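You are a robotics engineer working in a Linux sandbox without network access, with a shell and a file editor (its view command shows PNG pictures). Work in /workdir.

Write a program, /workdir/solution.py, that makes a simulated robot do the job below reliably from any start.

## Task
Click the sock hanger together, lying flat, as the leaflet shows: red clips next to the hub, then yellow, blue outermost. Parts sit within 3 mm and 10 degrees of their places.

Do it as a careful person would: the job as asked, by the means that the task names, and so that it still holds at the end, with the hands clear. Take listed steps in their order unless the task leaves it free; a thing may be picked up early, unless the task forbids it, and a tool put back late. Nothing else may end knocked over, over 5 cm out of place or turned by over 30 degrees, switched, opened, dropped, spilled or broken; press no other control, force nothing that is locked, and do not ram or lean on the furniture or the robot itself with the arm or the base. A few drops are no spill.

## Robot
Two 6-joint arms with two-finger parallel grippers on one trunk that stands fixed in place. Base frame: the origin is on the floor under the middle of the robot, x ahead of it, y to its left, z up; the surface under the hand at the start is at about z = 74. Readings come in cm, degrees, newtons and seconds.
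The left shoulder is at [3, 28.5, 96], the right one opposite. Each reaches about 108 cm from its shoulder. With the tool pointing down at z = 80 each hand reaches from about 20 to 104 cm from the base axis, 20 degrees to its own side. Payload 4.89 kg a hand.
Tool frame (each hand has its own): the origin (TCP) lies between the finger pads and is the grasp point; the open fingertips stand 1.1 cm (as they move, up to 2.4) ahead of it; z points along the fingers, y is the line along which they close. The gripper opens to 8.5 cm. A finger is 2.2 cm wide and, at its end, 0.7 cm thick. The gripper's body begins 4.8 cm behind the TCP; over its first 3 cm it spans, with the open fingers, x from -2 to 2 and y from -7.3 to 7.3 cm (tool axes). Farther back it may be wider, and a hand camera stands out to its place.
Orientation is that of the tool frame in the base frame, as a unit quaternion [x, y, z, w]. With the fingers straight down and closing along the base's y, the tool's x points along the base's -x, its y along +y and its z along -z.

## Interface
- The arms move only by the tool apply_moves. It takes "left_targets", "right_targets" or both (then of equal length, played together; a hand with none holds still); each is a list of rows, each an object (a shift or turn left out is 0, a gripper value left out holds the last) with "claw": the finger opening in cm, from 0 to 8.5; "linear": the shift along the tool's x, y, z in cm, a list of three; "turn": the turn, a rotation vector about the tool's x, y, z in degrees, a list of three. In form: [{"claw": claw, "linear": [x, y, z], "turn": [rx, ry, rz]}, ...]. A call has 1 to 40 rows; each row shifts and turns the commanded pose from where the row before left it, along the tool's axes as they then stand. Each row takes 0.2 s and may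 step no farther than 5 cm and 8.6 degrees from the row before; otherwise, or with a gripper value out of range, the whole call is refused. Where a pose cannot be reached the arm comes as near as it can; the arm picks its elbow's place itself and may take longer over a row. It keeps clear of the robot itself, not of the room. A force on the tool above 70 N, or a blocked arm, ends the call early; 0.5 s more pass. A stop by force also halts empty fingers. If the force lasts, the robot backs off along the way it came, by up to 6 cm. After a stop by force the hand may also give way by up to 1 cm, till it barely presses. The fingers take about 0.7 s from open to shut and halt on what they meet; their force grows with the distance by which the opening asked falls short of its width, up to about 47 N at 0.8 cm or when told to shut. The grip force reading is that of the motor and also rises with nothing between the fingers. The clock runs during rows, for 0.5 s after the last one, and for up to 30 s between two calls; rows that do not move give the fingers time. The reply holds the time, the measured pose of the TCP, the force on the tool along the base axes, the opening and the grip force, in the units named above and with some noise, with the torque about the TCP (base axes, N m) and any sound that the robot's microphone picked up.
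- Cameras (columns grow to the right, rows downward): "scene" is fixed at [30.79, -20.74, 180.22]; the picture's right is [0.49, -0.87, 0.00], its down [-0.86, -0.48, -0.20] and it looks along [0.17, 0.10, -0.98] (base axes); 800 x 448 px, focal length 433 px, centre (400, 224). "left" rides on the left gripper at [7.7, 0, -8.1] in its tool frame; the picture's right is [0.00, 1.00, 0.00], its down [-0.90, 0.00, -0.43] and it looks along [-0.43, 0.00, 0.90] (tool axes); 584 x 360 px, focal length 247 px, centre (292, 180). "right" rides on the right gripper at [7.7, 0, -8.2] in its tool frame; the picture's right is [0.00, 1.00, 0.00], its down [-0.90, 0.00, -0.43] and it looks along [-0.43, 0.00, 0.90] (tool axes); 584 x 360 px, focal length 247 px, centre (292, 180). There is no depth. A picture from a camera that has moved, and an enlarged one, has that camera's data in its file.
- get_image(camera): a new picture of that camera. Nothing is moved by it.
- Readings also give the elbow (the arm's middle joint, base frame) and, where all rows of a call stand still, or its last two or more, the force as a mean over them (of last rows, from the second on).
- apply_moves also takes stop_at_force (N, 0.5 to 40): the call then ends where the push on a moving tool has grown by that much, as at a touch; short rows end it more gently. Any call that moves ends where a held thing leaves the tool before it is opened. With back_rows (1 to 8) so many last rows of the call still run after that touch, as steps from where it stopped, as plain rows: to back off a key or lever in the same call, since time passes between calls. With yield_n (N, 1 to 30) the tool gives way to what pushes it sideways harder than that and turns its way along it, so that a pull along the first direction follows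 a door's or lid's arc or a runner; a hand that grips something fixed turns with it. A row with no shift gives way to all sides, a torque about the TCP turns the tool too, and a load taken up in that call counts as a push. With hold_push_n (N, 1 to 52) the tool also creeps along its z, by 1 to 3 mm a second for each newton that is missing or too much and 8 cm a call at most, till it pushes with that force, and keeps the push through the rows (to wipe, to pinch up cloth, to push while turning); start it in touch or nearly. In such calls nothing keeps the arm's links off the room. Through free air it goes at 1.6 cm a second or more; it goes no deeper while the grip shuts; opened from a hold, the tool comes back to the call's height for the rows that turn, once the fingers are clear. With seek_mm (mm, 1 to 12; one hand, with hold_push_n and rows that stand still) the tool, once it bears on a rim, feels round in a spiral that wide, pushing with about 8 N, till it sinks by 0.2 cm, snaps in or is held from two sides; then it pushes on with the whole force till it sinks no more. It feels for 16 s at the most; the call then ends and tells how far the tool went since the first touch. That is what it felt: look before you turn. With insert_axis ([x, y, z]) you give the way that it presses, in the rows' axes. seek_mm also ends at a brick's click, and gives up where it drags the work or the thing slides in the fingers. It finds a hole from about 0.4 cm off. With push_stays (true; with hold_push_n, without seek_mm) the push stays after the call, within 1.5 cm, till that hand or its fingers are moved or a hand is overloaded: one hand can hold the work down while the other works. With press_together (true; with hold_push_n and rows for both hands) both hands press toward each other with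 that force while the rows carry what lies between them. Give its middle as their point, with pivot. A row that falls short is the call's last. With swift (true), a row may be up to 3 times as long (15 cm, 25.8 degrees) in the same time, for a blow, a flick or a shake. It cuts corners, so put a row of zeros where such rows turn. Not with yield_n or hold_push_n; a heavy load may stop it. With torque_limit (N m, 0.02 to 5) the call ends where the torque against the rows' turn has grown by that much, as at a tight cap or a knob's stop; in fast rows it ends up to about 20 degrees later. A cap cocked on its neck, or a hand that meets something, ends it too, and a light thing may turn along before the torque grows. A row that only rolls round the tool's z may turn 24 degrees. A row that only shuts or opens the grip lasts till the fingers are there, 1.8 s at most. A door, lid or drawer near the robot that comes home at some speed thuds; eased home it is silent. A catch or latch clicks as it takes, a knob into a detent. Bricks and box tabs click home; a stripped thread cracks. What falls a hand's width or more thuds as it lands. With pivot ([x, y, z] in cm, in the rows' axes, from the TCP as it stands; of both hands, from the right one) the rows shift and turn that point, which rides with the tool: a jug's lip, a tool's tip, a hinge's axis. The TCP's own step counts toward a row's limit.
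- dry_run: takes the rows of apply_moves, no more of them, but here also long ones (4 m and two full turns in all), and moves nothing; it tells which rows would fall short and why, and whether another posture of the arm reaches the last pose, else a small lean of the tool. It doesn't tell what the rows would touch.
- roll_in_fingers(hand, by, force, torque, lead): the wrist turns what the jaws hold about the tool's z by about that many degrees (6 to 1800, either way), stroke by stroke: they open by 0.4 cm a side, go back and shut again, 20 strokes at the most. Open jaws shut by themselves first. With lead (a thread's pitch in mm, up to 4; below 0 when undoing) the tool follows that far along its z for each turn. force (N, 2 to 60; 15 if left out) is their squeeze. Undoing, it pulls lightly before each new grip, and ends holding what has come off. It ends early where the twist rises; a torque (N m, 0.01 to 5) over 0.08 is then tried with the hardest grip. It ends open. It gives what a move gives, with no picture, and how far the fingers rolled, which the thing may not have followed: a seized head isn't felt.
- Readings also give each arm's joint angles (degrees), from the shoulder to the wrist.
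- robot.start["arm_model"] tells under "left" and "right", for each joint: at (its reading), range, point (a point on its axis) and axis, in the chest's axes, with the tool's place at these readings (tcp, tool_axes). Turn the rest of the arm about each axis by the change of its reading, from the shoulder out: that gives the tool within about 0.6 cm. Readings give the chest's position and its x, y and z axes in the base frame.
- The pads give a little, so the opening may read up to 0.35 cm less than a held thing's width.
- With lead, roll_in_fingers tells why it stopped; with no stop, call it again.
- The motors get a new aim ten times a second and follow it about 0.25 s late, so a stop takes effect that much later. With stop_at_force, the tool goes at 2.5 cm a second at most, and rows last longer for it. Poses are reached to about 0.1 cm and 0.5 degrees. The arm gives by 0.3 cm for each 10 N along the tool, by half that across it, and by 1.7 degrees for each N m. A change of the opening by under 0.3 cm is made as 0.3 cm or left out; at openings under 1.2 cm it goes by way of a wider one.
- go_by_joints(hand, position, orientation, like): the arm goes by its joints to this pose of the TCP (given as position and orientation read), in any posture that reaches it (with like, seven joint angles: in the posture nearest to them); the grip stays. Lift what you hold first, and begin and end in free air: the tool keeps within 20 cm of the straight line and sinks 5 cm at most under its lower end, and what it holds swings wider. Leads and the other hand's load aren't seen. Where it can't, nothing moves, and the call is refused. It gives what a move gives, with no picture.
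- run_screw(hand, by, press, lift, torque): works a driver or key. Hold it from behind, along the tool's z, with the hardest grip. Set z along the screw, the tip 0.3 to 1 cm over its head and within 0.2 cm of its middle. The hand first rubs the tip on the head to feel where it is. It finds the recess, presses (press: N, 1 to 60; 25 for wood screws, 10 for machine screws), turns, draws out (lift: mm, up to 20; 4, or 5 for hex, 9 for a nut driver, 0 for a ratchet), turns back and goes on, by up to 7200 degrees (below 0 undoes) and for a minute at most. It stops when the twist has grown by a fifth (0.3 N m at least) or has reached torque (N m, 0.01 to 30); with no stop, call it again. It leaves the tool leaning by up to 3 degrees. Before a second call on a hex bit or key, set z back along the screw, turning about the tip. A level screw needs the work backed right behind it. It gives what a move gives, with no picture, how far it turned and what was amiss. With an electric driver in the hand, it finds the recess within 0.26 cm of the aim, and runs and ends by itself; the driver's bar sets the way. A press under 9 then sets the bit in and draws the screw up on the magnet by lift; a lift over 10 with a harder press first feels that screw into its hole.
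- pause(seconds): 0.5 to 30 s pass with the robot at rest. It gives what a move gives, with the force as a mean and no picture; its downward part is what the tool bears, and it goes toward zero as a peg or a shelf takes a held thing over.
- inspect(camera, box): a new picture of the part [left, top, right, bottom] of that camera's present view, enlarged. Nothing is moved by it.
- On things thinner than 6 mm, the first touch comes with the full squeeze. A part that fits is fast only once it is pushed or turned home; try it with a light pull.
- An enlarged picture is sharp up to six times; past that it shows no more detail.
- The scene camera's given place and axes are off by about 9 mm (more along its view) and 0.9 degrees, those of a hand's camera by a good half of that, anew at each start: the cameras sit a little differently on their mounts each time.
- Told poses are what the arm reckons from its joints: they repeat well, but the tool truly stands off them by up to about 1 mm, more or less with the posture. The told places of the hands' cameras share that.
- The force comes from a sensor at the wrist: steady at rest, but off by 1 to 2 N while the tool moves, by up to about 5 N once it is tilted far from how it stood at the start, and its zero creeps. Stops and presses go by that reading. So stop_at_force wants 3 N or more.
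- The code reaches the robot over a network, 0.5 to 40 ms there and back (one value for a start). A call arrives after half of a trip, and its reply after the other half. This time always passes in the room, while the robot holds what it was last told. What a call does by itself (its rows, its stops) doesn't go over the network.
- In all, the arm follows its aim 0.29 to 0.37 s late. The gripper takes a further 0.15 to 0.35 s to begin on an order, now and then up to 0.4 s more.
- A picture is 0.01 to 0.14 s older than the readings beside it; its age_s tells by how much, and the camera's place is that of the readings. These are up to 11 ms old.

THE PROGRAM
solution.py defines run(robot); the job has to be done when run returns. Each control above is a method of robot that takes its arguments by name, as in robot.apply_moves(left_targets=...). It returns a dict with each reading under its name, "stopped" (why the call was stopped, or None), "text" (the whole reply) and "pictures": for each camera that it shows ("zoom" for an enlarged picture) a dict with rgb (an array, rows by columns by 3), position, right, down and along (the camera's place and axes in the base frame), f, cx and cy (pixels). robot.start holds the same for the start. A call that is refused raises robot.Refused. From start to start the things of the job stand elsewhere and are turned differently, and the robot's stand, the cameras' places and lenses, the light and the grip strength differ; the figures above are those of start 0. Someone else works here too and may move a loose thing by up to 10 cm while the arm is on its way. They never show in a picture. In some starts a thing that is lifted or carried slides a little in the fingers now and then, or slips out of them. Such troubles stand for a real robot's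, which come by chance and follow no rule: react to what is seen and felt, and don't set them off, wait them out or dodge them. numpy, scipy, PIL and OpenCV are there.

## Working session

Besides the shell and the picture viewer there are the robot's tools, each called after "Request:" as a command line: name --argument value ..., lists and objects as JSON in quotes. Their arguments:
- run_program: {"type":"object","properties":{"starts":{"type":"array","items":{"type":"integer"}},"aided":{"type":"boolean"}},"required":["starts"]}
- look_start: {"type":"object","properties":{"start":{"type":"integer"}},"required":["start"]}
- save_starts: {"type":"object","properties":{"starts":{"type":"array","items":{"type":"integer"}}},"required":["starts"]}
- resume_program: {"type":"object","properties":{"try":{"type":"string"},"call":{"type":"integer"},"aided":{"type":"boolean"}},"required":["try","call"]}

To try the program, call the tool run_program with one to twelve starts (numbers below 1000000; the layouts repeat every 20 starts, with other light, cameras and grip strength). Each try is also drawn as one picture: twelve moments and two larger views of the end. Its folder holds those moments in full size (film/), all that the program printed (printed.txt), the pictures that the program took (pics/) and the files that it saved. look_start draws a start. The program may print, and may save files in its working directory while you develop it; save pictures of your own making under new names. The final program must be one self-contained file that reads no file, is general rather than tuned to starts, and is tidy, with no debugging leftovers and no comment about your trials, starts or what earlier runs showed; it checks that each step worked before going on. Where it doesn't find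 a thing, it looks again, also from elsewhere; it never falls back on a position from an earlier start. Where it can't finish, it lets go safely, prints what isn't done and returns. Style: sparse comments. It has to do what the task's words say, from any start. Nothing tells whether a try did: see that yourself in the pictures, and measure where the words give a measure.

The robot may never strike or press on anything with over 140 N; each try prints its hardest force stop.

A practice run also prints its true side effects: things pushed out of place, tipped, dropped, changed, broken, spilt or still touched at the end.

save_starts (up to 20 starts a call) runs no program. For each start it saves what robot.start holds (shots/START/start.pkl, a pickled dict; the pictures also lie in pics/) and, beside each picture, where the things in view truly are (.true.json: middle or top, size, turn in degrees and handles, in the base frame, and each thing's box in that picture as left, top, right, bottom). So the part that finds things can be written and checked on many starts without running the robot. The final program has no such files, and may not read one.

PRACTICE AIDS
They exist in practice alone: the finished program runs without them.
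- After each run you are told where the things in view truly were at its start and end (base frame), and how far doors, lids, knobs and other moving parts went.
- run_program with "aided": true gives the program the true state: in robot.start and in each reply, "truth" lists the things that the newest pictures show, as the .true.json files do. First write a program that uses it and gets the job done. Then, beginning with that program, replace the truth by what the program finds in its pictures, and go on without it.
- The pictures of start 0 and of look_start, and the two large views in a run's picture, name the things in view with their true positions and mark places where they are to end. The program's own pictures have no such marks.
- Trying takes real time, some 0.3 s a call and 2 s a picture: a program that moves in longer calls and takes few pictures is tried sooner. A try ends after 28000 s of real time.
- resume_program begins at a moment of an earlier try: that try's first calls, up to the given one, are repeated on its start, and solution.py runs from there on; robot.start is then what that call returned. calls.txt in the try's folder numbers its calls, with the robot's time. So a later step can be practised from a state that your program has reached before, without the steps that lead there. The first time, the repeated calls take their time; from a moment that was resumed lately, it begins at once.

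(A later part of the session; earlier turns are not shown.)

```bash
cd /workdir && cat mk.sh && wc -l dev/*.py solution.py && cat dev/d_job.py
```

```text
#!/bin/bash
cd /workdir
if [ "$1" = final ]; then cat dev/a_geom.py dev/b_vis.py dev/c_hand.py dev/d_job.py > solution.py
else cat dev/a_geom.py dev/b_vis.py dev/c_hand.py dev/d_job.py dev/dbg.py $@ > solution.py; fi
python3 -m py_compile solution.py && wc -l solution.py
   245 dev/a_geom.py
    18 dev/arms.py
   255 dev/b_vis.py
    39 dev/base.py
    26 dev/bias.py
    72 dev/bundle.py
   138 dev/c_hand.py
     8 dev/cam.py
   656 dev/d_job.py
    67 dev/dbg.py
    23 dev/e1.py
    42 dev/e2.py
    22 dev/e3.py
    28 dev/e4.py
    71 dev/e5.py
     8 dev/e6.py
     3 dev/e7.py
     5 dev/ed.py
     8 dev/mont.py
    18 dev/odd.py
    27 dev/off.py
    45 dev/refine.py
    11 dev/resume.py
    58 dev/sab.py
    16 dev/t_col.py
    40 dev/t_flip.py
    25 dev/t_plan.py
    17 dev/t_press.py
    17 dev/t_press2.py
    24 dev/t_spot.py
    10 dev/tr.py
   161 dev/vis0.py
    18 dev/yawtab.py
  1294 solution.py
  3515 total
# ---------------------------------------------------------------- the job

TABLE = 74.0
TRAY_FLOOR = 0.5
HOVER = 3.2
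HARDEST_PRESS = 52
OFFERED = -130  # the roll at which an arm that lay on its back goes from hand to hand

# Ways to take a part, the best first; the very first is close enough to the eye to press with. A part that has
# rolled about its length is taken as it is lying, and turned back as far as the roll for leaving it.
Grip = namedtuple('Grip', 'fingertips yaw width lying leaving', defaults=(0, 0))
GRIPS = {
    'hub': [Grip((0, 0, 0.6), 90, 5.4), Grip((0, -2.2, 0.6), 90, 4.0)],
    'right arm': [Grip((1.3, 0, 0.6), 0, 2.2), Grip((7.25, 0.7, 0.62), 0, 0.76), Grip((11.75, 0.7, 0.62), 0, 0.76),
                  Grip((7.3, -0.7, 0.23), 0, 0.46, -90, -45),
                  Grip((0.2, 0, 1.1), 0, 2.2, -180, OFFERED), Grip((7.3, -0.26, 0.9), 0, 2.7, -180, -180)],
    'hook': [Grip((0, 0.5, 0.6), 90, 2.3), Grip((0, 3.0, 0.3), 90, 1.0), Grip((2.45, 7.2, 0.3), 90, 0.9)],
    'cover': [Grip((0, 0, 0.25), 90, 5.4)],
    'clip': [Grip((0, -0.5, 0.6), 90, 1.8), Grip((0, -3.4, 0.4), 90, 1.8), Grip((0, -3.07, 0.3), 0, 7.87),
             Grip((0.3, -3, 0.58), 90, 1.18, -90, -45), Grip((-0.3, -3, 0.58), 90, 1.18, 90, 45),
             Grip((0, -3.07, 0.9), 0, 7.87, -180, -110),
             Grip((0, -3.4, 0.7), 90, 1.8, -180, -180), Grip((0, -0.3, 0.9), 90, 1.8, -180, -180)],
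}
GRIPS['left arm'] = [grip._replace(fingertips=np.multiply(grip.fingertips, (-1, 1, 1))) for grip in GRIPS['right arm']]
CLIP_COLOURS = ('red', 'yellow', 'blue')
HAND_CORNERS = np.array([(x, y, z) for x, w, z in ((-3, 7.5, -4.5), (3, 7.5, -4.5), (11, 3, -6)) for y in (-w, w)])


    """This attempt came to nothing; the step may be tried anew."""


class Failed(Exception):
    pass


class Part:
    def __init__(self, name, kind, colour, base=None, seat=(0, 0, 0)):
        self.name, self.kind, self.colour, self.base = name, kind, colour, base
        self.shape, self.seat = SHAPES[kind], frame(seat)
        self.place = base.place @ self.seat if base else self.seat
        self.along, self.across = 'xy' if 'arm' in kind else 'yx'
        self.lift = 2 + 0.37 * self.shape.radius  # carried so high, it catches on nothing if it droops in the fingers
        self.pose, self.lost, self.mounted, self.misses = None, True, base is None, 0

    def target(self):
        return self.base.pose @ self.seat

    def outline(self, near=None, within=4.5):
        points = self.shape.point[::3]
        return points if near is None else points[norm((points - near)[:, :2], axis=1) < within]

    def fallen(self, flat):
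        """Poses in which a fall may have left it: leaning, on its side or on its back."""
        slope = 0.7 / self.shape.radius / DEG
        for roll in sorted({-20, 20, *(grip.lying for grip in GRIPS[self.kind])}):
            for pitch in (0, -slope, slope):
                pose = flat @ about(self.shape.middle, spin(self.across, pitch) @ spin(self.along, roll))
                yield raised(pose, flat[2, 3] - at(pose, self.shape.corners)[:, 2].min())

    def lying(self):
        """Its roll about its length, to the nearest face that it can rest on."""
        return max((grip.lying for grip in GRIPS[self.kind]), key=lambda roll: (self.pose @ spin(self.along, -roll))[2, 2])

    def grips(self):
        return [grip for grip in GRIPS[self.kind] if grip.lying == self.lying()]

    def tool(self, grip):
        """The tool's pose for a grip, in the part's frame."""
        turn = spin(self.along, grip.lying)
        return inv(turn) @ tool_at(at(turn, grip.fingertips) + tip(grip.width) * UP, grip.yaw)


def tool_for(pose, held):
    """Where the tool goes to bring a held part to this pose; it leans only if it must."""
    tool = pose @ inv(held)
    if tilt_of(tool @ DOWN) < 2.5:
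        tool = upright(tool)
    return frame(pose[:3, 3] - at(tool, held[:3, 3])) @ tool


class Job:
    def __init__(self, robot):
        self.hands = [Hand(robot, name, TABLE) for name in ('left', 'right')]
        self.hub = hub = Part('hub', 'hub', 'white')
        arms = {k: Part(name, name, 'teal', hub, (2.1 * k, 0, 0)) for k, name in ((1, 'right arm'), (-1, 'left arm'))}
        self.parts = [hub, *arms.values(), Part('hook', 'hook', 'teal', hub, (0, 2.4, 0)),
                      Part('cover', 'cover', 'white', hub, (0, 0, 1.44))]
        self.parts += [Part(f'{colour} clip of the {arm.name}', 'clip', colour, arm, (x * k, -0.8, 0))
                       for colour, x in zip(CLIP_COLOURS, (5, 9.5, 14)) for k, arm in arms.items()]
        self.bare = np.zeros(GRID.shape[:2], np.uint8)
        self.leaflet = np.zeros(GRID.shape[:2])

    def do(self):
        self.survey()
        first, second = sorted(self.hands, key=lambda hand: norm(hand.base - self.hub.pose[:3, 3]))
        self.persist(self.calibrate, first)
        self.persist(self.make_room, [first])
        self.persist(self.calibrate, second)
        self.survey()
        for part in self.parts[1:]:
            self.persist(self.mount, part)

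    def persist(self, step, *args):
        for attempt in range(1, 32):
            try:
                return step(*args)
            except Again as trouble:
                print('Trying again:', trouble)
                last = trouble
            if attempt % 8 == 0:
                self.survey()
        raise Failed(last)

    def use(self, hand):
        for other in self.hands:
            if other is not hand:
                other.park()
        return hand

    def nearest_hand(self, pose):
        return min(self.hands, key=lambda hand: norm(hand.base - pose[:3, 3]))

    def others(self, *parts):
        return [(p.shape, p.pose) for p in self.parts if p not in parts and not p.lost]

    def hanger(self):
        return [p for p in self.parts if p.mounted]

    def whole(self, part):
        """Its shape, with all that is clicked to it."""
        if part.mounted and len(self.hanger()) > 1:
            return joined([(p.shape, inv(part.place) @ p.place) for p in self.hanger()])
        return part.shape

    def place(self, part, pose):
        """Notes where a part is; what is clicked to it goes along."""
        for other in self.hanger() if part.mounted else [part]:
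            other.pose, other.lost = pose @ inv(part.place) @ other.place, False

    def forget(self, part):
        for other in self.hanger() if part.mounted else [part]:
            other.lost, other.misses = True, 0

    def lose(self, part, why):
        self.forget(part)
        return Again(f'the {part.name} {why}')

    # ------------------------------------------------------------ finding

    def survey(self):
        """Finds the parts, the bare table and the leaflet anew."""
        for part in self.parts:
            part.lost = True
        if self.hub.pose is not None:
            self.find(self.hub)
        wood = edges = np.zeros(GRID.shape[:2], bool)
        for hand in self.hands:
            for x in (42, 66):
                self.use(hand).travel(tool_at((x, 22 * hand.side, hand.table + 34)), 8.5)
                view = hand.look()
                warm, sharp = view.wood(hand.table)
                wood, edges = wood | warm, edges | sharp
                self.recognise(hand, view, self.parts, False)
        self.find(self.hub)

        hub = self.hub.pose[:2, 3]
        covered = (norm(GRID - hub, axis=2) < 6.5) | (self.bare > 0) & (distances(1 - stamp(self.others())) < 2.5)
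        _, blots, stats, _ = cv2.connectedComponentsWithStats((~wood | edges).astype(np.uint8))
        bare = (blots == 0) | (stats[blots, cv2.CC_STAT_AREA] < 5 / CELL ** 2) | covered
        _, patches = cv2.connectedComponents(cv2.morphologyEx(bare.astype(np.uint8), cv2.MORPH_OPEN, square(11)))
        self.bare = (patches == read_map(patches, hub)).astype(np.uint8)

        # The leaflet leans back from where the bare table ends behind the hub.
        behind = np.maximum.accumulate((self.bare == 0) & (GRID[..., 0] > hub[0]), axis=0)
        behind &= (self.bare[np.searchsorted(GRID[:, 0, 0], hub[0])] > 0) & (np.abs(GRID[..., 1] - hub[1]) < 25)
        self.leaflet = 2 * distances(behind)

    def recognise(self, hand, view, parts, thorough):
        """Looks for lost parts in a wide view and confirms each in an enlarged one."""
        for part in parts:
            if not part.lost:
                continue
            shape = self.whole(part)
            colour = part.colour if shape is part.shape else 'teal'
            alike = [(p.shape, p.pose) for p in self.parts[1:] if not p.lost and p.colour == colour]
            ignore = (cv2.dilate(stamp(alike), square(5)) > 0) | (self.leaflet > 3)
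            matches = []
            for merit, guess in view.spot(shape, colour, hand.table + 0.3, ignore):
                if likeliest(matches).score > 0.84 or merit < 0.14 and not thorough:
                    break
                if view.shows(at(guess, shape.corners)).mean() < 0.7:
                    continue
                close = hand.look(at(guess, shape.corners))
                yaws = range(0, 360, 10) if shape is SHAPES['hub'] else [*range(-4, 5, 2), *range(176, 185, 2)]
                match = close.find(shape, guess, 1.5, yaws, LOOSE)
                if match.score < 0.88 and thorough and not part.mounted:
                    match = match.unless(likeliest(close.find(shape, pose, 1.5, yaws, LOOSE) for pose in part.fallen(guess)))
                known = any(norm(at(match.pose, shape.middle) - at(pose, other.middle)) < 1.5 for other, pose in alike)
                if known or abs(match.pose[2, 3] - hand.table) > 4.5:
                    continue
                if self.credible(close, part, match) and not self.mirrored(close, part, match):
                    matches.append(match)
            if matches:
                self.place(part, self.settled(hand, part, likeliest(matches).pose))

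    def credible(self, view, part, match):
        if match.score < 0.7 and match.evidence < 6 or match.count < 40:
            return False
        if part.kind != 'clip':
            return True
        legs = at(match.pose, [(x, y, 0.6) for x in (-0.6, 0.6) for y in (0.6, -0.7, -2.5, -3.5, -4.5)])
        rgb = view.colour_at(legs + 0.55 * UP)
        return rgb is None or max(CLIP_COLOURS, key=lambda colour: tint(rgb, colour)) == part.colour

    def mirrored(self, view, part, match):
        """Whether what was taken for one arm looks more like the other."""
        if 'arm' not in part.kind:
            return False
        twin = SHAPES['left arm' if part.kind == 'right arm' else 'right arm']
        guesses = [match.pose @ frame(part.shape.middle) @ turn @ frame(-twin.middle)
                   for turn in (np.eye(4), *(spin(axis, 180) for axis in 'xyz'))]
        return any(view.find(twin, guess, spread=LOOSE).evidence > match.evidence for guess in guesses)

    def settled(self, hand, part, pose):
        if part.mounted:
            return levelled(pose, hand.table + part.place[2, 3])
        if tilt_of(pose) * DEG * part.shape.radius < 0.2:
            return levelled(pose, pose[2, 3])
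        return self.supported(hand, part, pose)

    def supported(self, hand, part, pose):
        """One view tells distance poorly, so a pose is slid along the line of sight onto the table or a tray."""
        low = min(at(pose, part.shape.corners), key=lambda corner: corner[2])
        height = low[2] - hand.table
        height -= TRAY_FLOOR * (height > 0.35 and not read_map(self.bare, low))
        sight = at(pose, part.shape.middle) - (hand.pose @ hand.mount)[:3, 3]
        return frame(-sight * height / sight[2]) @ pose if abs(height) < 0.65 else pose

    def find(self, part):
        if not part.lost or self.search(part):
            return
        for other in self.parts:
            if not other.mounted:
                self.forget(other)
        if not self.search(part):
            raise Failed(f'the {part.name} is nowhere to be seen')

    def search(self, part):
        places = [] if part.pose is None else [(*at(part.pose, part.shape.middle)[:2] + shift, height)
                                                for shift, height in (((-3, 0), 16), ((-6, 0), 34))]
        places += [(x, y, 34) for y in (0, 30, -30) for x in (46, 64)]
        for x, y, height in places:
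            hand = self.use(self.nearest_hand(frame((x, y, 0))))
            hand.travel(tool_at((x, y, hand.table + height)), 8.5)
            self.recognise(hand, hand.look(), [part], True)
            if not part.lost:
                return True
        return False

    def measure(self, hand, part):
        shape, others = self.whole(part), self.others(*self.hanger() if part.mounted else [part])
        others += [(gripper_shape(other.width), other.pose) for other in self.hands if other.holding]
        view = hand.look(at(part.pose, shape.point))
        match = likeliest(view.find(shape, levelled(part.pose, hand.table + z), 1.4, blockers=others)
                          for z in ([part.place[2, 3]] if part.mounted else [TRAY_FLOOR, 0]))
        if match.score < 0.9 and not part.mounted:
            match = match.unless(view.find(shape, part.pose, 1.4, spread=LOOSE, blockers=others))
            if part.kind == 'clip':  # it looks much the same from beneath, but would then hover or be sunk
                flipped = view.find(shape, match.pose @ about(shape.middle, spin('y', 180)), spread=LOOSE, blockers=others)
                match = max(match, flipped, key=lambda way: view.best(
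                    shape, [self.supported(hand, part, way.pose)], 0.1, FLAT, others).evidence)
        if not self.credible(view, part, match):
            raise self.lose(part, 'is not where it was')
        self.place(part, self.settled(hand, part, match.pose))

    def room(self, pieces):
        """For each cell, the distance to these pieces or to the end of the bare table."""
        return distances(self.bare & (1 - stamp(pieces)))

    def near_leaflet(self, hand, tools, points):
< truncated lines 323-408 >
...(part.grips()):
                for way in (part.tool(grip), part.tool(grip) @ spin('z', 180)):
                    start, end = part.pose @ frame(yaw=turn) @ way, goal @ way
                    a, b = hand.roll(start), hand.roll(end)
                    cost = (300 * rank + 0.3 * (abs(a) + abs(b)) + 0.5 * abs(a - b) + 200 * (not hand.reaches(end))
                            + 2000 * (not self.fingers_fit(part, start, grip.width)))
                    if hand.reaches(start):
                        options.append((cost, turn, grip, way))
        if not options:
            raise Failed(f'the {part.name} is out of reach')
        options.sort(key=lambda option: option[0])
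        return options[part.misses % len(options)][1:]

    def pick(self, hand, part, goal):
        """Takes a part so that it can be brought to the goal; gives its pose in the hand, and the grip."""
        turn, grip, way = self.choose_grip(hand, part, goal)
        part.pose = part.pose @ frame(yaw=turn)
        hand.travel(part.pose @ way @ frame((0, 0, -6)), min(8.5, grip.width + 1.4))
        self.measure(hand, part)
        tool = part.pose @ way
        if tilt_of(tool @ DOWN) > 60:
            raise Again(f'the {part.name} lies another way up')
        if part.misses >= 2 * len(part.grips()):
            self.draw_clear(hand, part)
            raise self.lose(part, 'had to be drawn clear')
        hand.move(tool @ frame((0, 0, -1.9)))
        hand.feel(tool, 6)
        if norm(hand.pose[:3, 3] - tool[:3, 3]) < 0.35:
            hand.grip(0)
            view = hand.look(at(part.pose, part.outline(way[:3, 3])))
            match = view.find_held(part.shape, inv(view.tool) @ part.pose, FLAT)
            if -0.35 < hand.width - grip.width < 0.17 and match.score > 0.65:
                hand.holding, part.misses = (part, hand.width), 0
                return inv(view.tool) @ match.pose, grip
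        self.let_go(hand, grip.width)
        self.measure(hand, part)
        part.misses += 1
        raise Again(f'the fingers did not get the {part.name}')

    def draw_clear(self, hand, part):
        """Slides a part away from its neighbours and the trays' rims, with a light push on its top."""
        body = at(part.pose, part.shape.corners)
        low = body[body[:, 2].argmin()]
        ground = self.bare if low[2] < hand.table + TRAY_FLOOR / 2 or read_map(self.bare, low) else 1 - self.bare
        free = ground & (1 - stamp(self.others(part)))
        room = np.minimum(distances(free) - distances(1 - free), 3)
        shifts = [at(frame(yaw=yaw), (length, 0, 0)) for length in (1.5, 3) for yaw in range(0, 360, 20)]
        shift = max(shifts, key=lambda shift: read_map(room, at(part.pose, part.outline()) + shift).mean())
        tool = tool_at((*at(part.pose, part.shape.middle)[:2], body[:, 2].max() + tip(0)), yaw_of(hand.aim @ DOWN))
        hand.move(raised(tool, 1), claw=0)
        if hand.feel(raised(tool, -2), 4):
            hand.play(hand.between(hand.aim, frame(shift) @ hand.aim, np.linspace(0, 1, 12)), hold_push_n=4)
        hand.aim = hand.pose
        hand.move(raised(hand.aim, 6))

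    def let_go(self, hand, width, back=1.5):
        hand.aim, hand.holding = hand.pose, None
        hand.play([hand.aim] * 2, min(8.5, width + 1))
        away = hand.aim @ frame((0, 0, -back))
        hand.move(away, upright(raised(away, 4.5)))

    def keep_hold(self, hand, held):
        part, width = hand.holding
        if abs(hand.width - width) > 0.35 or 'left the tool' in str(hand.reply['stopped']):
            self.place(part, levelled(hand.pose @ held, hand.table))
            self.let_go(hand, width)
            raise self.lose(part, 'slipped out')

    def carry(self, hand, held, goal, lift):
        part = hand.holding[0]
        start = raised(hand.aim, lift)
        over = raised(goal, max(0, start[2, 3] - goal[2, 3]))
        ways = [[start, *(frame((-back, 0, 0)) @ T for T in (start, over) if back), over, goal] for back in (0, 4, 8, 12)]
        hand.move(*min(ways, key=lambda way: self.near_leaflet(hand, hand.path(way), at(held, part.shape.corners))))
        self.keep_hold(hand, held)

    def put_down(self, hand, part, held, pose):
        lift = 0.5 if part.mounted else part.lift
        self.carry(hand, held, raised(tool_for(pose, held), lift), lift)
        hand.feel(raised(hand.aim, -lift - 1.5), 4)
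        self.keep_hold(hand, held)
        self.place(part, self.settled(hand, part, hand.pose @ held))
        self.let_go(hand, hand.width)

    def put_aside(self, hand, part, held, roll=0):
        """Leaves a held part on bare table, with this roll about its length."""
        rest = spin(part.along, roll)
        if (rest @ inv(held))[2, 0] < -0.7:  # the camera would be underneath
            rest = inv(rest)
        gripper = at(rest @ inv(held), np.concatenate(gripper_shape(hand.width + 1.4).outlines))
        body = np.r_[at(rest, part.shape.point[::3]), part.shape.point[::3], gripper]
        lowest = body[:, 2].min()
        body = body[body[:, 2] < lowest + 6]
        planned = [] if roll else [(p.shape, self.hub.pose @ p.place) for p in self.parts]
        room = self.room(self.others(part) + planned)
        places = np.c_[GRID[::6, ::6].reshape(-1, 2), np.full(GRID[::6, ::6, 0].size, hand.table - lowest)]
        places = places[(read_map(room, places) > 1) & (hand.spare_reach(places + 8 * UP) > 4)
                        & (places[:, 0] < self.hub.pose[0, 3] + 10)]
        nearness = -0.02 * (norm(places - hand.pose[:3, 3], axis=1) + norm(places - part.target()[:3, 3], axis=1))
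        options = []
        for yaw in range(0, 360, 15):
            merit = np.minimum(read_map(room, places[:, None] + at(frame(yaw=yaw), body)).min(1), 2) + nearness
            pose = frame(places[merit.argmax()], yaw) @ rest
            tool = pose @ inv(held)
            if hand.reaches(tool):
                # The wrist keeps clear of the table and the leaflet when the tool leans sideways.
                forward = abs((frame(yaw=-hand.heading(tool[:3, 3])) @ tool)[0, 2])
                risk = forward + self.near_leaflet(hand, [tool], at(held, part.shape.corners))
                options.append((merit.max() - 6 * risk - 0.003 * abs(wrap(yaw - yaw_of(part.target()))), pose))
        self.put_down(hand, part, held, max(options, key=lambda option: option[0])[1])

    def turn_up(self, hand, part):
        """Brings a part that has rolled over nearer to lying on its bottom."""
        meeting = frame((self.hub.pose[0, 3] - 6, 0, hand.table + 6), 90 + 90 * hand.side)
        meeting = meeting @ spin(part.along, OFFERED) @ frame(-part.shape.middle)
        held, grip = self.pick(hand, part, meeting if part.grips()[0].leaving == OFFERED else part.pose)
        if grip.leaving == OFFERED:
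            giver, hand = hand, next(other for other in self.hands if other is not hand)
            held, grip = self.hand_over(giver, hand, held, meeting)
        self.put_aside(hand, part, held, grip.leaving)

    def hand_over(self, giver, taker, held, meeting):
        part = giver.holding[0]
        self.carry(giver, held, meeting @ inv(held), part.lift)
        source, part.pose = part.pose, giver.pose @ held
        try:
            taken = self.pick(taker, part, part.pose)
        except Again:
            taker.park()
            self.put_down(giver, part, held, source)
            raise
        self.let_go(giver, giver.width, back=12)
        giver.park()
        return taken

    # ------------------------------------------------------------ clicking

    def mount(self, part):
        hand = self.click(part)
        seated = self.on_seat(hand, part)
        if part.mounted and not seated:
            self.forget(self.hub)
            self.find(self.hub)
            hand = self.use(self.nearest_hand(part.pose))
            hand.travel(tool_at(part.pose[:3, 3] + 8 * UP), 6)
            seated = self.on_seat(hand, part)
        if not seated:
            part.mounted = False
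            self.forget(self.hub)
            raise self.lose(part, 'is not on its seat')
        if not part.mounted:
            raise Again(f'the {part.name} did not click')

    def click(self, part):
        """Fetches a part and presses it onto its stud; gives the hand that did it."""
        if part.lost:  # the hanger may have moved with it
            self.forget(self.hub)
        self.find(self.hub)
        self.find(part)
        self.make_room(self.hands, part)
        here, there = part.pose[:3, 3] + 8 * UP, part.target()[:3, 3] + 6 * UP
        hand = self.use(min(self.hands, key=lambda h: norm(here - h.base) + 100 * (h.spare_reach(here) < 0)
                            + 50 * (h.spare_reach(there) < 0)))
        if part.lying():
            self.turn_up(hand, part)
            raise self.lose(part, 'had rolled over')
        held, grip = self.pick(hand, part, part.target())
        firm, snaps = grip is GRIPS[part.kind][0], hand.snaps
        usable = grip.width < 7 and hand.reaches(tool_for(part.target(), held))
        if not (usable and self.thread(hand, part, held)):
            self.put_aside(hand, part, held)
            raise self.lose(part, 'needs another grip')
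        if 'arm' in part.kind:
            self.straighten(hand, part, held)
        if firm:
            self.press(hand, snaps)
        self.let_go(hand, hand.holding[1])
        if part.kind == 'clip' and not firm:
            part.pose = part.target()
            raise Again(f'the {part.name} is to be taken by its eye')
        if hand.snaps == snaps and self.on_seat(hand, part):
            tool = part.target() @ tool_at((0, 0, part.shape.corners[:, 2].max() + tip(0)), GRIPS[part.kind][0].yaw)
            tool = min(tool, tool @ spin('z', 180), key=lambda T: abs(hand.roll(T)))
            hand.travel(raised(tool, 1.4), 0)
            hand.feel(raised(tool, -0.3), 6)
            if hand.pose[2, 3] - tool[2, 3] < 0.35:
                self.press(hand, snaps)
            hand.move(raised(tool, 5))
            hand.grip(6)
        part.mounted = hand.snaps > snaps
        return hand

    def vantage(self, hand, part, held):
        """A pose above the seat from which the camera sees much of it past the held part."""
        base, target = part.base, part.target()
        above = raised(tool_for(target, held), HOVER - part.seat[2, 3] / 2)
        options = []
        for ahead in (0, 2.5, 5):
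            for side in (0, -2.2, 2.2, -4.4, 4.4):
                tool = frame(upright(above)[:3, :3] @ (-ahead, side, 0)) @ above
                blockers = self.others(part, base) + [(part.shape, tool @ held)]
                points = hand.preview(tool).edges(base.shape, base.pose, blockers)[0]
                seen = (norm((points - part.seat[:3, 3])[:, :2], axis=1) < 3.6).sum()
                risky = not hand.reaches(tool) or self.near_leaflet(hand, [tool], at(held, part.shape.corners))
                options.append((seen * (1 - 0.04 * np.hypot(ahead, side)) - 1000 * risky, tool))
        return max(options, key=lambda option: option[0])[1]

    def thread(self, hand, part, held):
        """Sets the held part on its stud; says whether it went on. Keeps its pose in the hand up to date."""
        base = part.base
        for offset in (0, -0.13, 0.13):
            self.carry(hand, held, self.vantage(hand, part, held), 2 if offset else part.lift)
            view = hand.look(np.r_[at(base.pose, base.outline(part.seat[:3, 3])),
                                   at(hand.pose @ held, part.outline(inv(held)[:3, 3]))])
            mine = view.find_held(part.shape, held)
            if mine.score < 0.65:
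                hand.play([hand.aim])
                self.keep_hold(hand, held)
                return False
            held[:] = inv(view.tool) @ mine.pose
            match = view.find(base.shape, base.pose, 1.4, blockers=self.others(part, base) + [(part.shape, mine.pose)])
            if match.score < 0.6:
                self.put_down(hand, part, held, part.pose)
                raise self.lose(self.hub, 'is not where it was')
            self.place(base, self.settled(hand, base, match.pose))

            tool = tool_for(part.target(), held) @ frame((offset, 0, 0))
            if tilt_of(tool @ DOWN) > 20:
                return False
            hand.move(raised(tool, hand.aim[2, 3] - tool[2, 3]))
            self.keep_hold(hand, held)
            hand.feel(raised(hand.aim, tool[2, 3] - 0.3 - hand.aim[2, 3]), 6)
            self.keep_hold(hand, held)
            if hand.pose[2, 3] - tool[2, 3] < 0.35:
                return True
        return False

    def straighten(self, hand, part, held):
        """Eases a threaded arm and turns it in line with the hub, since the click fixes whatever angle it has."""
        hub, snaps = self.hub, hand.snaps
        for _ in range(4):
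            view = hand.look(at(hub.pose, hub.shape.corners))
            mine = view.tool @ held
            match = view.find(hub.shape, hub.pose, 0.4, blockers=self.others(part, hub) + [(part.shape, mine)])
            off = wrap(yaw_of(match.pose) - yaw_of(mine))
            if hand.snaps > snaps or match.score < 0.7 or not 0.35 < abs(off) < 5:
                return
            eased = raised(hand.aim, 0.4)
            hand.play([eased] * 2 + [about(mine[:3, 3], frame(yaw=0.8 * off)) @ eased] * 2)
            hand.feel(raised(hand.aim, -0.9), 6)

    def press(self, hand, snaps):
        for _ in range(14):
            if hand.snaps > snaps or hand.force[2] > HARDEST_PRESS:
                break
            if hand.play([raised(hand.aim, -0.25)])['stopped']:
                break

    def on_seat(self, hand, part):
        base, part.pose = part.base, part.target()
        view = hand.look(at(part.pose, np.r_[part.outline(0, 7), (4, 4, 0) * np.c_[rect(-1, 1, -1, 1), np.zeros(4)]]))
        mine = view.find(part.shape, part.pose, spread=LOOSE, blockers=self.others(part))
        if mine.score < 0.55:
            return False
        part.pose = mine.pose
        match = view.find(base.shape, base.pose, blockers=self.others(base))
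        if match.score > 0.55:
            self.place(base, self.settled(hand, base, match.pose))
        elif not part.mounted:
            return False
        off = gap(inv(part.target()) @ mine.pose)
        return norm(off[:3]) < 0.3 and norm(off[3:5] if part.kind == 'cover' else off[3:]) < 8 * DEG

    def clear(self):
        for hand in self.hands:
            if hand.holding:
                hand.feel(raised(hand.aim, hand.table + tip(hand.width) - hand.aim[2, 3]), 4)
                self.let_go(hand, hand.width)
            hand.park()


def run(robot):
    job = Job(robot)
    try:
        job.do()
    except (Failed, robot.Refused) as trouble:
        print('Stopped:', trouble)
    job.clear()
    missing = [part.name for part in job.parts if not part.mounted]
    print('Not clicked on: ' + ', '.join(missing) if missing else 'The hanger is clicked together.')
```

```bash
cd /workdir && sed -n 320,412p dev/d_job.py; echo ------; cat dev/sab.py; echo ------; cat dev/dbg.py
```

```text
        if not touched:
            raise Again('the table was not felt')
        hand.fix = inv(hand.mount) @ frame((0, 0, -rise)) @ hand.mount @ nudge(result.x[:6])
        self.place(hub, raised(hub_pose(result.x), rise))
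        hand.table += rise

    def make_room(self, hands, *next_parts):
        """Shifts the hanger if the parts still to come have no room or a seat is out of reach."""
        self.find(self.hub)
        now = self.hub.pose
        to_come = [p for p in self.parts if not p.mounted]
        seats = [(self.nearest_hand(p.pose), p.place[:3, 3] + 7 * UP) for p in to_come if not p.lost]

        def margin(room, places, yaw, parts=self.parts):
            body = places[:, None] + np.concatenate([at(frame(yaw=yaw) @ p.place, p.shape.corners) for p in parts])
            margins = [read_map(room, body).min(1) - 0.4, read_map(room, body + (3.5, 0, 0)).min(1) - 0.4]
            return np.min(margins + [hand.spare_reach(places + at(frame(yaw=yaw), p)) - 2 for hand, p in seats], axis=0)

        present = margin(self.room(self.others(*self.hanger(), *next_parts)), now[None, :3, 3], yaw_of(now), to_come)[0]
        if present > 0:
            return
        room = self.room(self.others(*self.hanger()))
        shifts = np.array([(x, y, 0) for x in range(-20, 21) for y in range(-16, 17)], float)
        options = []
        for yaw in range(-130, -49, 5):
            merit = np.minimum(margin(room, now[:3, 3] + shifts, yaw), 2) - 0.05 * norm(shifts, axis=1)
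            options.append((merit.max() - 0.005 * abs(wrap(yaw - yaw_of(now))), yaw, merit.argmax()))
        _, yaw, k = max(options)
        if margin(room, now[None, :3, 3] + shifts[k], yaw)[0] < present + 0.5:
            return
        handle = [p for p in self.hanger() if p.kind in ('hub', 'right arm', 'cover')][-1]
        hand = self.use(min(hands, key=lambda h: norm(h.base - now[:3, 3])))
        goal = frame(now[:3, 3] + shifts[k], yaw) @ handle.place
        held, _ = self.pick(hand, handle, goal)
        self.put_down(hand, handle, held, goal)
        self.measure(hand, handle)

    # ------------------------------------------------------------ handling

    def fingers_fit(self, part, tool, width):
        tips = [(x, k * (width / 2 + y), tip(width)) for x in np.linspace(-1.1, 1.1, 5) for y in (0.1, 0.8, 1.45) for k in (1, -1)]
        return not any(blocked(at(inv(pose) @ tool, tips), at(inv(pose), tool[:3, 3] + 100 * UP), shape.solids, 0.05).any()
                       for shape, pose in self.others(part))

    def choose_grip(self, hand, part, goal):
        options = []
        for turn in range(0, 180, 30) if part.kind == 'cover' and not part.mounted else [0]:
            for rank, grip in enumerate(part.grips()):
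                for way in (part.tool(grip), part.tool(grip) @ spin('z', 180)):
                    start, end = part.pose @ frame(yaw=turn) @ way, goal @ way
                    a, b = hand.roll(start), hand.roll(end)
                    cost = (300 * rank + 0.3 * (abs(a) + abs(b)) + 0.5 * abs(a - b) + 200 * (not hand.reaches(end))
                            + 2000 * (not self.fingers_fit(part, start, grip.width)))
                    if hand.reaches(start):
                        options.append((cost, turn, grip, way))
        if not options:
            raise Failed(f'the {part.name} is out of reach')
        options.sort(key=lambda option: option[0])
        return options[part.misses % len(options)][1:]

    def pick(self, hand, part, goal):
        """Takes a part so that it can be brought to the goal; gives its pose in the hand, and the grip."""
        turn, grip, way = self.choose_grip(hand, part, goal)
        part.pose = part.pose @ frame(yaw=turn)
        hand.travel(part.pose @ way @ frame((0, 0, -6)), min(8.5, grip.width + 1.4))
        self.measure(hand, part)
        tool = part.pose @ way
        if tilt_of(tool @ DOWN) > 60:
            raise Again(f'the {part.name} lies another way up')
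        if part.misses >= 2 * len(part.grips()):
            self.draw_clear(hand, part)
            raise self.lose(part, 'had to be drawn clear')
        hand.move(tool @ frame((0, 0, -1.9)))
        hand.feel(tool, 6)
        if norm(hand.pose[:3, 3] - tool[:3, 3]) < 0.35:
            hand.grip(0)
            view = hand.look(at(part.pose, part.outline(way[:3, 3])))
            match = view.find_held(part.shape, inv(view.tool) @ part.pose, FLAT)
            if -0.35 < hand.width - grip.width < 0.17 and match.score > 0.65:
                hand.holding, part.misses = (part, hand.width), 0
                return inv(view.tool) @ match.pose, grip
        self.let_go(hand, grip.width)
        self.measure(hand, part)
        part.misses += 1
        raise Again(f'the fingers did not get the {part.name}')

    def draw_clear(self, hand, part):
        """Slides a part away from its neighbours and the trays' rims, with a light push on its top."""
        body = at(part.pose, part.shape.corners)
        low = body[body[:, 2].argmin()]
        ground = self.bare if low[2] < hand.table + TRAY_FLOOR / 2 or read_map(self.bare, low) else 1 - self.bare
        free = ground & (1 - stamp(self.others(part)))
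        room = np.minimum(distances(free) - distances(1 - free), 3)
------


# ================= practice-only sabotage
_done=set(); _rng=[None]; MODE=[None]
_init=Job.__init__
def _i(self,robot):
    _init(self,robot)
    seed=int(abs(robot.start['left_position'][0]*1000+robot.start['right_position'][1]*77)); _rng[0]=np.random.default_rng(seed)
    MODE[0]=MODES.get(int(_os.getcwd().split('start')[-1]),'none'); log('MODE',MODE[0],_os.getcwd())
    if MODE[0]=='rank':
        for k in GRIPS:
            if len(GRIPS[k])>1 and k!='hub': GRIPS[k][0]=(1000,)+GRIPS[k][0][1:]
Job.__init__=_i
_thread=Job.thread
def thread(self,hand,part,held):
    rng=_rng[0]
    if part.name in _done or MODE[0] in('none','flip') or (part.kind=='clip' and rng.random()<(0.4 if MODE[0]=='drop' else 0.7)):
        _done.add(part.name); return _thread(self,hand,part,held)
    _done.add(part.name)
    if MODE[0]=='drop':
        a=raised(hand.aim,part.lift); t=rng.uniform(0.05,1)
        v=self.vantage(hand,part,held); goal=hand.between(a,raised(v,max(0,a[2,3]-v[2,3])),[t])[0]
        hand.move(a,goal); hand.grip(hand.width+0.8); log('SABOTAGE dropped',part.name,'at %.2f'%t)
        self.keep_hold(hand,held)
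    return _thread(self,hand,part,held)
Job.thread=thread
_mount=Job.mount
def mount(self,part):
    rng=_rng[0]
    if MODE[0]=='shove' and part.name+'s' not in _done and rng.random()<0.45 and not self.hub.lost:
        _done.add(part.name+'s')
        hand=self.use(self.nearest_hand(self.hub.pose)); room=self.room(self.others(*self.hanger()))
        body=np.concatenate([at(p.pose,p.shape.corners) for p in self.hanger()])
        for _ in range(300):
            sh=at(frame(yaw=rng.uniform(0,360)),(rng.uniform(1,9),0,0)); yaw=rng.uniform(-20,20)
            T=frame(sh)@about(self.hub.pose[:3,3],frame(yaw=yaw))
            if read_map(room,at(T,body)).min()>0: break
        tool=tool_at((*self.hub.pose[:2,3],body[:,2].max()+tip(0)),0)
        hand.travel(raised(tool,1),0); hand.feel(raised(tool,-2),4)
        hand.play(hand.between(hand.aim,T@hand.aim,np.linspace(0,1,20)),hold_push_n=5); hand.aim=hand.pose
        hand.move(raised(hand.aim,6)); log('SABOTAGE shoved',np.round(sh,1),round(yaw))
    return _mount(self,part)
Job.mount=mount
_click=Job.click; _tries={}
def click(self,part):
    if MODE[0]=='flip' and 'arm' in part.kind and _tries.get(part.name,0)<4:
        self.find(self.hub); self.find(part)
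        if tilt_of(part.pose)>135: _tries[part.name]=9; log('SABOTAGE on its back',part.name)
        else:
            _tries[part.name]=_tries.get(part.name,0)+1
            hand=self.use(self.nearest_hand(part.pose)); roll=-158 if part.rolled() else -72
            held,_=self.pick(hand,part,part.pose)
            part.rolled=lambda:(0,roll)
            try: self.put_aside(hand,part,held)
            finally: del part.rolled
            raise self.lose(part,'SABOTAGE rolled %d'%roll)
    return _click(self,part)
Job.click=click
------


# ================= development hooks
import os as _os, pickle as _pickle, time as _time, sys as _sys, traceback as _tb
_N=[0]; _LOG=open('log.txt','w'); _T0=_time.time()
def log(*a): print(*a,file=_LOG,flush=True)
_print=print
def print(*a,**k):
    _print(*a,**k)
    if 'file' not in k: log('>>>',*a)
def overlay(view,items,name):
    img=view.rgb.copy()
    for (shape,pose,bl),col in zip(items,[(255,0,255),(255,128,0),(0,0,255)]*4):
        for q in view.edges(shape,pose,bl)[1]:
            cv2.circle(img,tuple(np.round(q*8).astype(int)),6,col,-1,cv2.LINE_AA,3)
    _N[0]+=1
    cv2.imwrite('ov%03d_%s.jpg'%(_N[0],name.replace(' ','_')),img[...,::-1])
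def f3(T):
    g=gap(T); return '[%.2f %.2f %.2f | %.1f %.1f %.1f]'%(*g[:3],*g[3:]/DEG)
def _kind(shape): return next((k for k,s in SHAPES.items() if s is shape),'joined')
_VIEWS=[]
def _wrap(cls,name,after):
    f=getattr(cls,name)
    def g(self,*a,**k):
        r=f(self,*a,**k); fr=_sys._getframe(1)
        while fr.f_code.co_name in('<genexpr>','likeliest'): fr=fr.f_back
        after(self,r,fr.f_code.co_name,*a,**k); return r
    setattr(cls,name,g)
def _a(v,m,who,shape,guess,*a,**k):
    overlay(v,[(shape,m.pose,k.get('blockers',()))],who+'_'+_kind(shape))
    log('  ov%03d'%_N[0],who,_kind(shape),'score %.2f n %d'%(m.score,m.count),'moved',f3(inv(guess)@m.pose),'at',np.round(m.pose[:3,3],2),'yaw %.1f tilt %.1f'%(yaw_of(m.pose),tilt_of(m.pose)))
_wrap(View,'find',_a)
def _a(v,m,who,shape,held,*a):
    overlay(v,[(shape,m.pose,())],who+'_held_'+_kind(shape))
    log('  ov%03d'%_N[0],who,'held',_kind(shape),'score %.2f n %d'%(m.score,m.count),'moved',f3(inv(v.tool@held)@m.pose))
_wrap(View,'find_held',_a)
def _a(h,r,who,poses,claw=None,**k):
    extra=[l for l in r['text'].split('\n') if l.startswith(('heard','stopped'))]
    fr=_sys._getframe(2); names=[]
    while fr and len(names)<3:
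        if fr.f_code.co_name not in('g','persist'): names.append(fr.f_code.co_name)
        fr=fr.f_back
    log('    t%.0f'%r['time'],h.name[0],'<'.join(names),np.round(h.pose[:3,3],2),'yaw %.0f'%yaw_of(h.pose@DOWN),'miss',np.round(h.pose[:3,3]-poses[-1][:3,3],2),'F',h.force,'w',h.width,r['stopped'] or '',extra or '')
_wrap(Hand,'play',_a)
def _a(h,v,who,*a,**k):
    _VIEWS.append(dict(hand=h.name,who=who,n=_N[0]+1,jpg=cv2.imencode('.png',v.rgb)[1],f=v.f,centre=v.centre,told=v.told,pose=v.pose,tool=v.tool,width=h.width,table=h.table))
_wrap(Hand,'look',_a)
def _a(j,r,who,hand): log('calibrated',hand.name,f3(hand.fix),'table %.2f'%hand.table)
_wrap(Job,'calibrate',_a)
_ls=least_squares
def least_squares(*a,**k):
    r=_ls(*a,**k); log('  residual %.1f'%np.abs(r.fun).max()); return r
def _a(j,r,who):
    cv2.imwrite('map.png',np.dstack([j.bare*120,j.bare*120+stamp(j.others())*100,np.clip(j.leaflet*20,0,255).astype(np.uint8)])[::-1,::-1]); log('survey lost',[p.name for p in j.parts if p.lost])
_wrap(Job,'survey',_a)
def _a(j,r,who,hand,part): log('  CHECK',part.name,r)
_wrap(Job,'on_seat',_a)
def _a(j,r,who,part): log('MOUNTED',part.name,'real %.0f'%(_time.time()-_T0))
_wrap(Job,'mount',_a)
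def _a(j,r,who,hand,part,held): log('  THREAD',r,'above seat',f3(inv(part.target())@hand.pose@held))
_wrap(Job,'thread',_a)
_run=run
def run(robot):
    try: _run(robot)
    except Exception: log(_tb.format_exc()); raise
    finally:
        _pickle.dump(_VIEWS,open('views.pkl','wb'))
```

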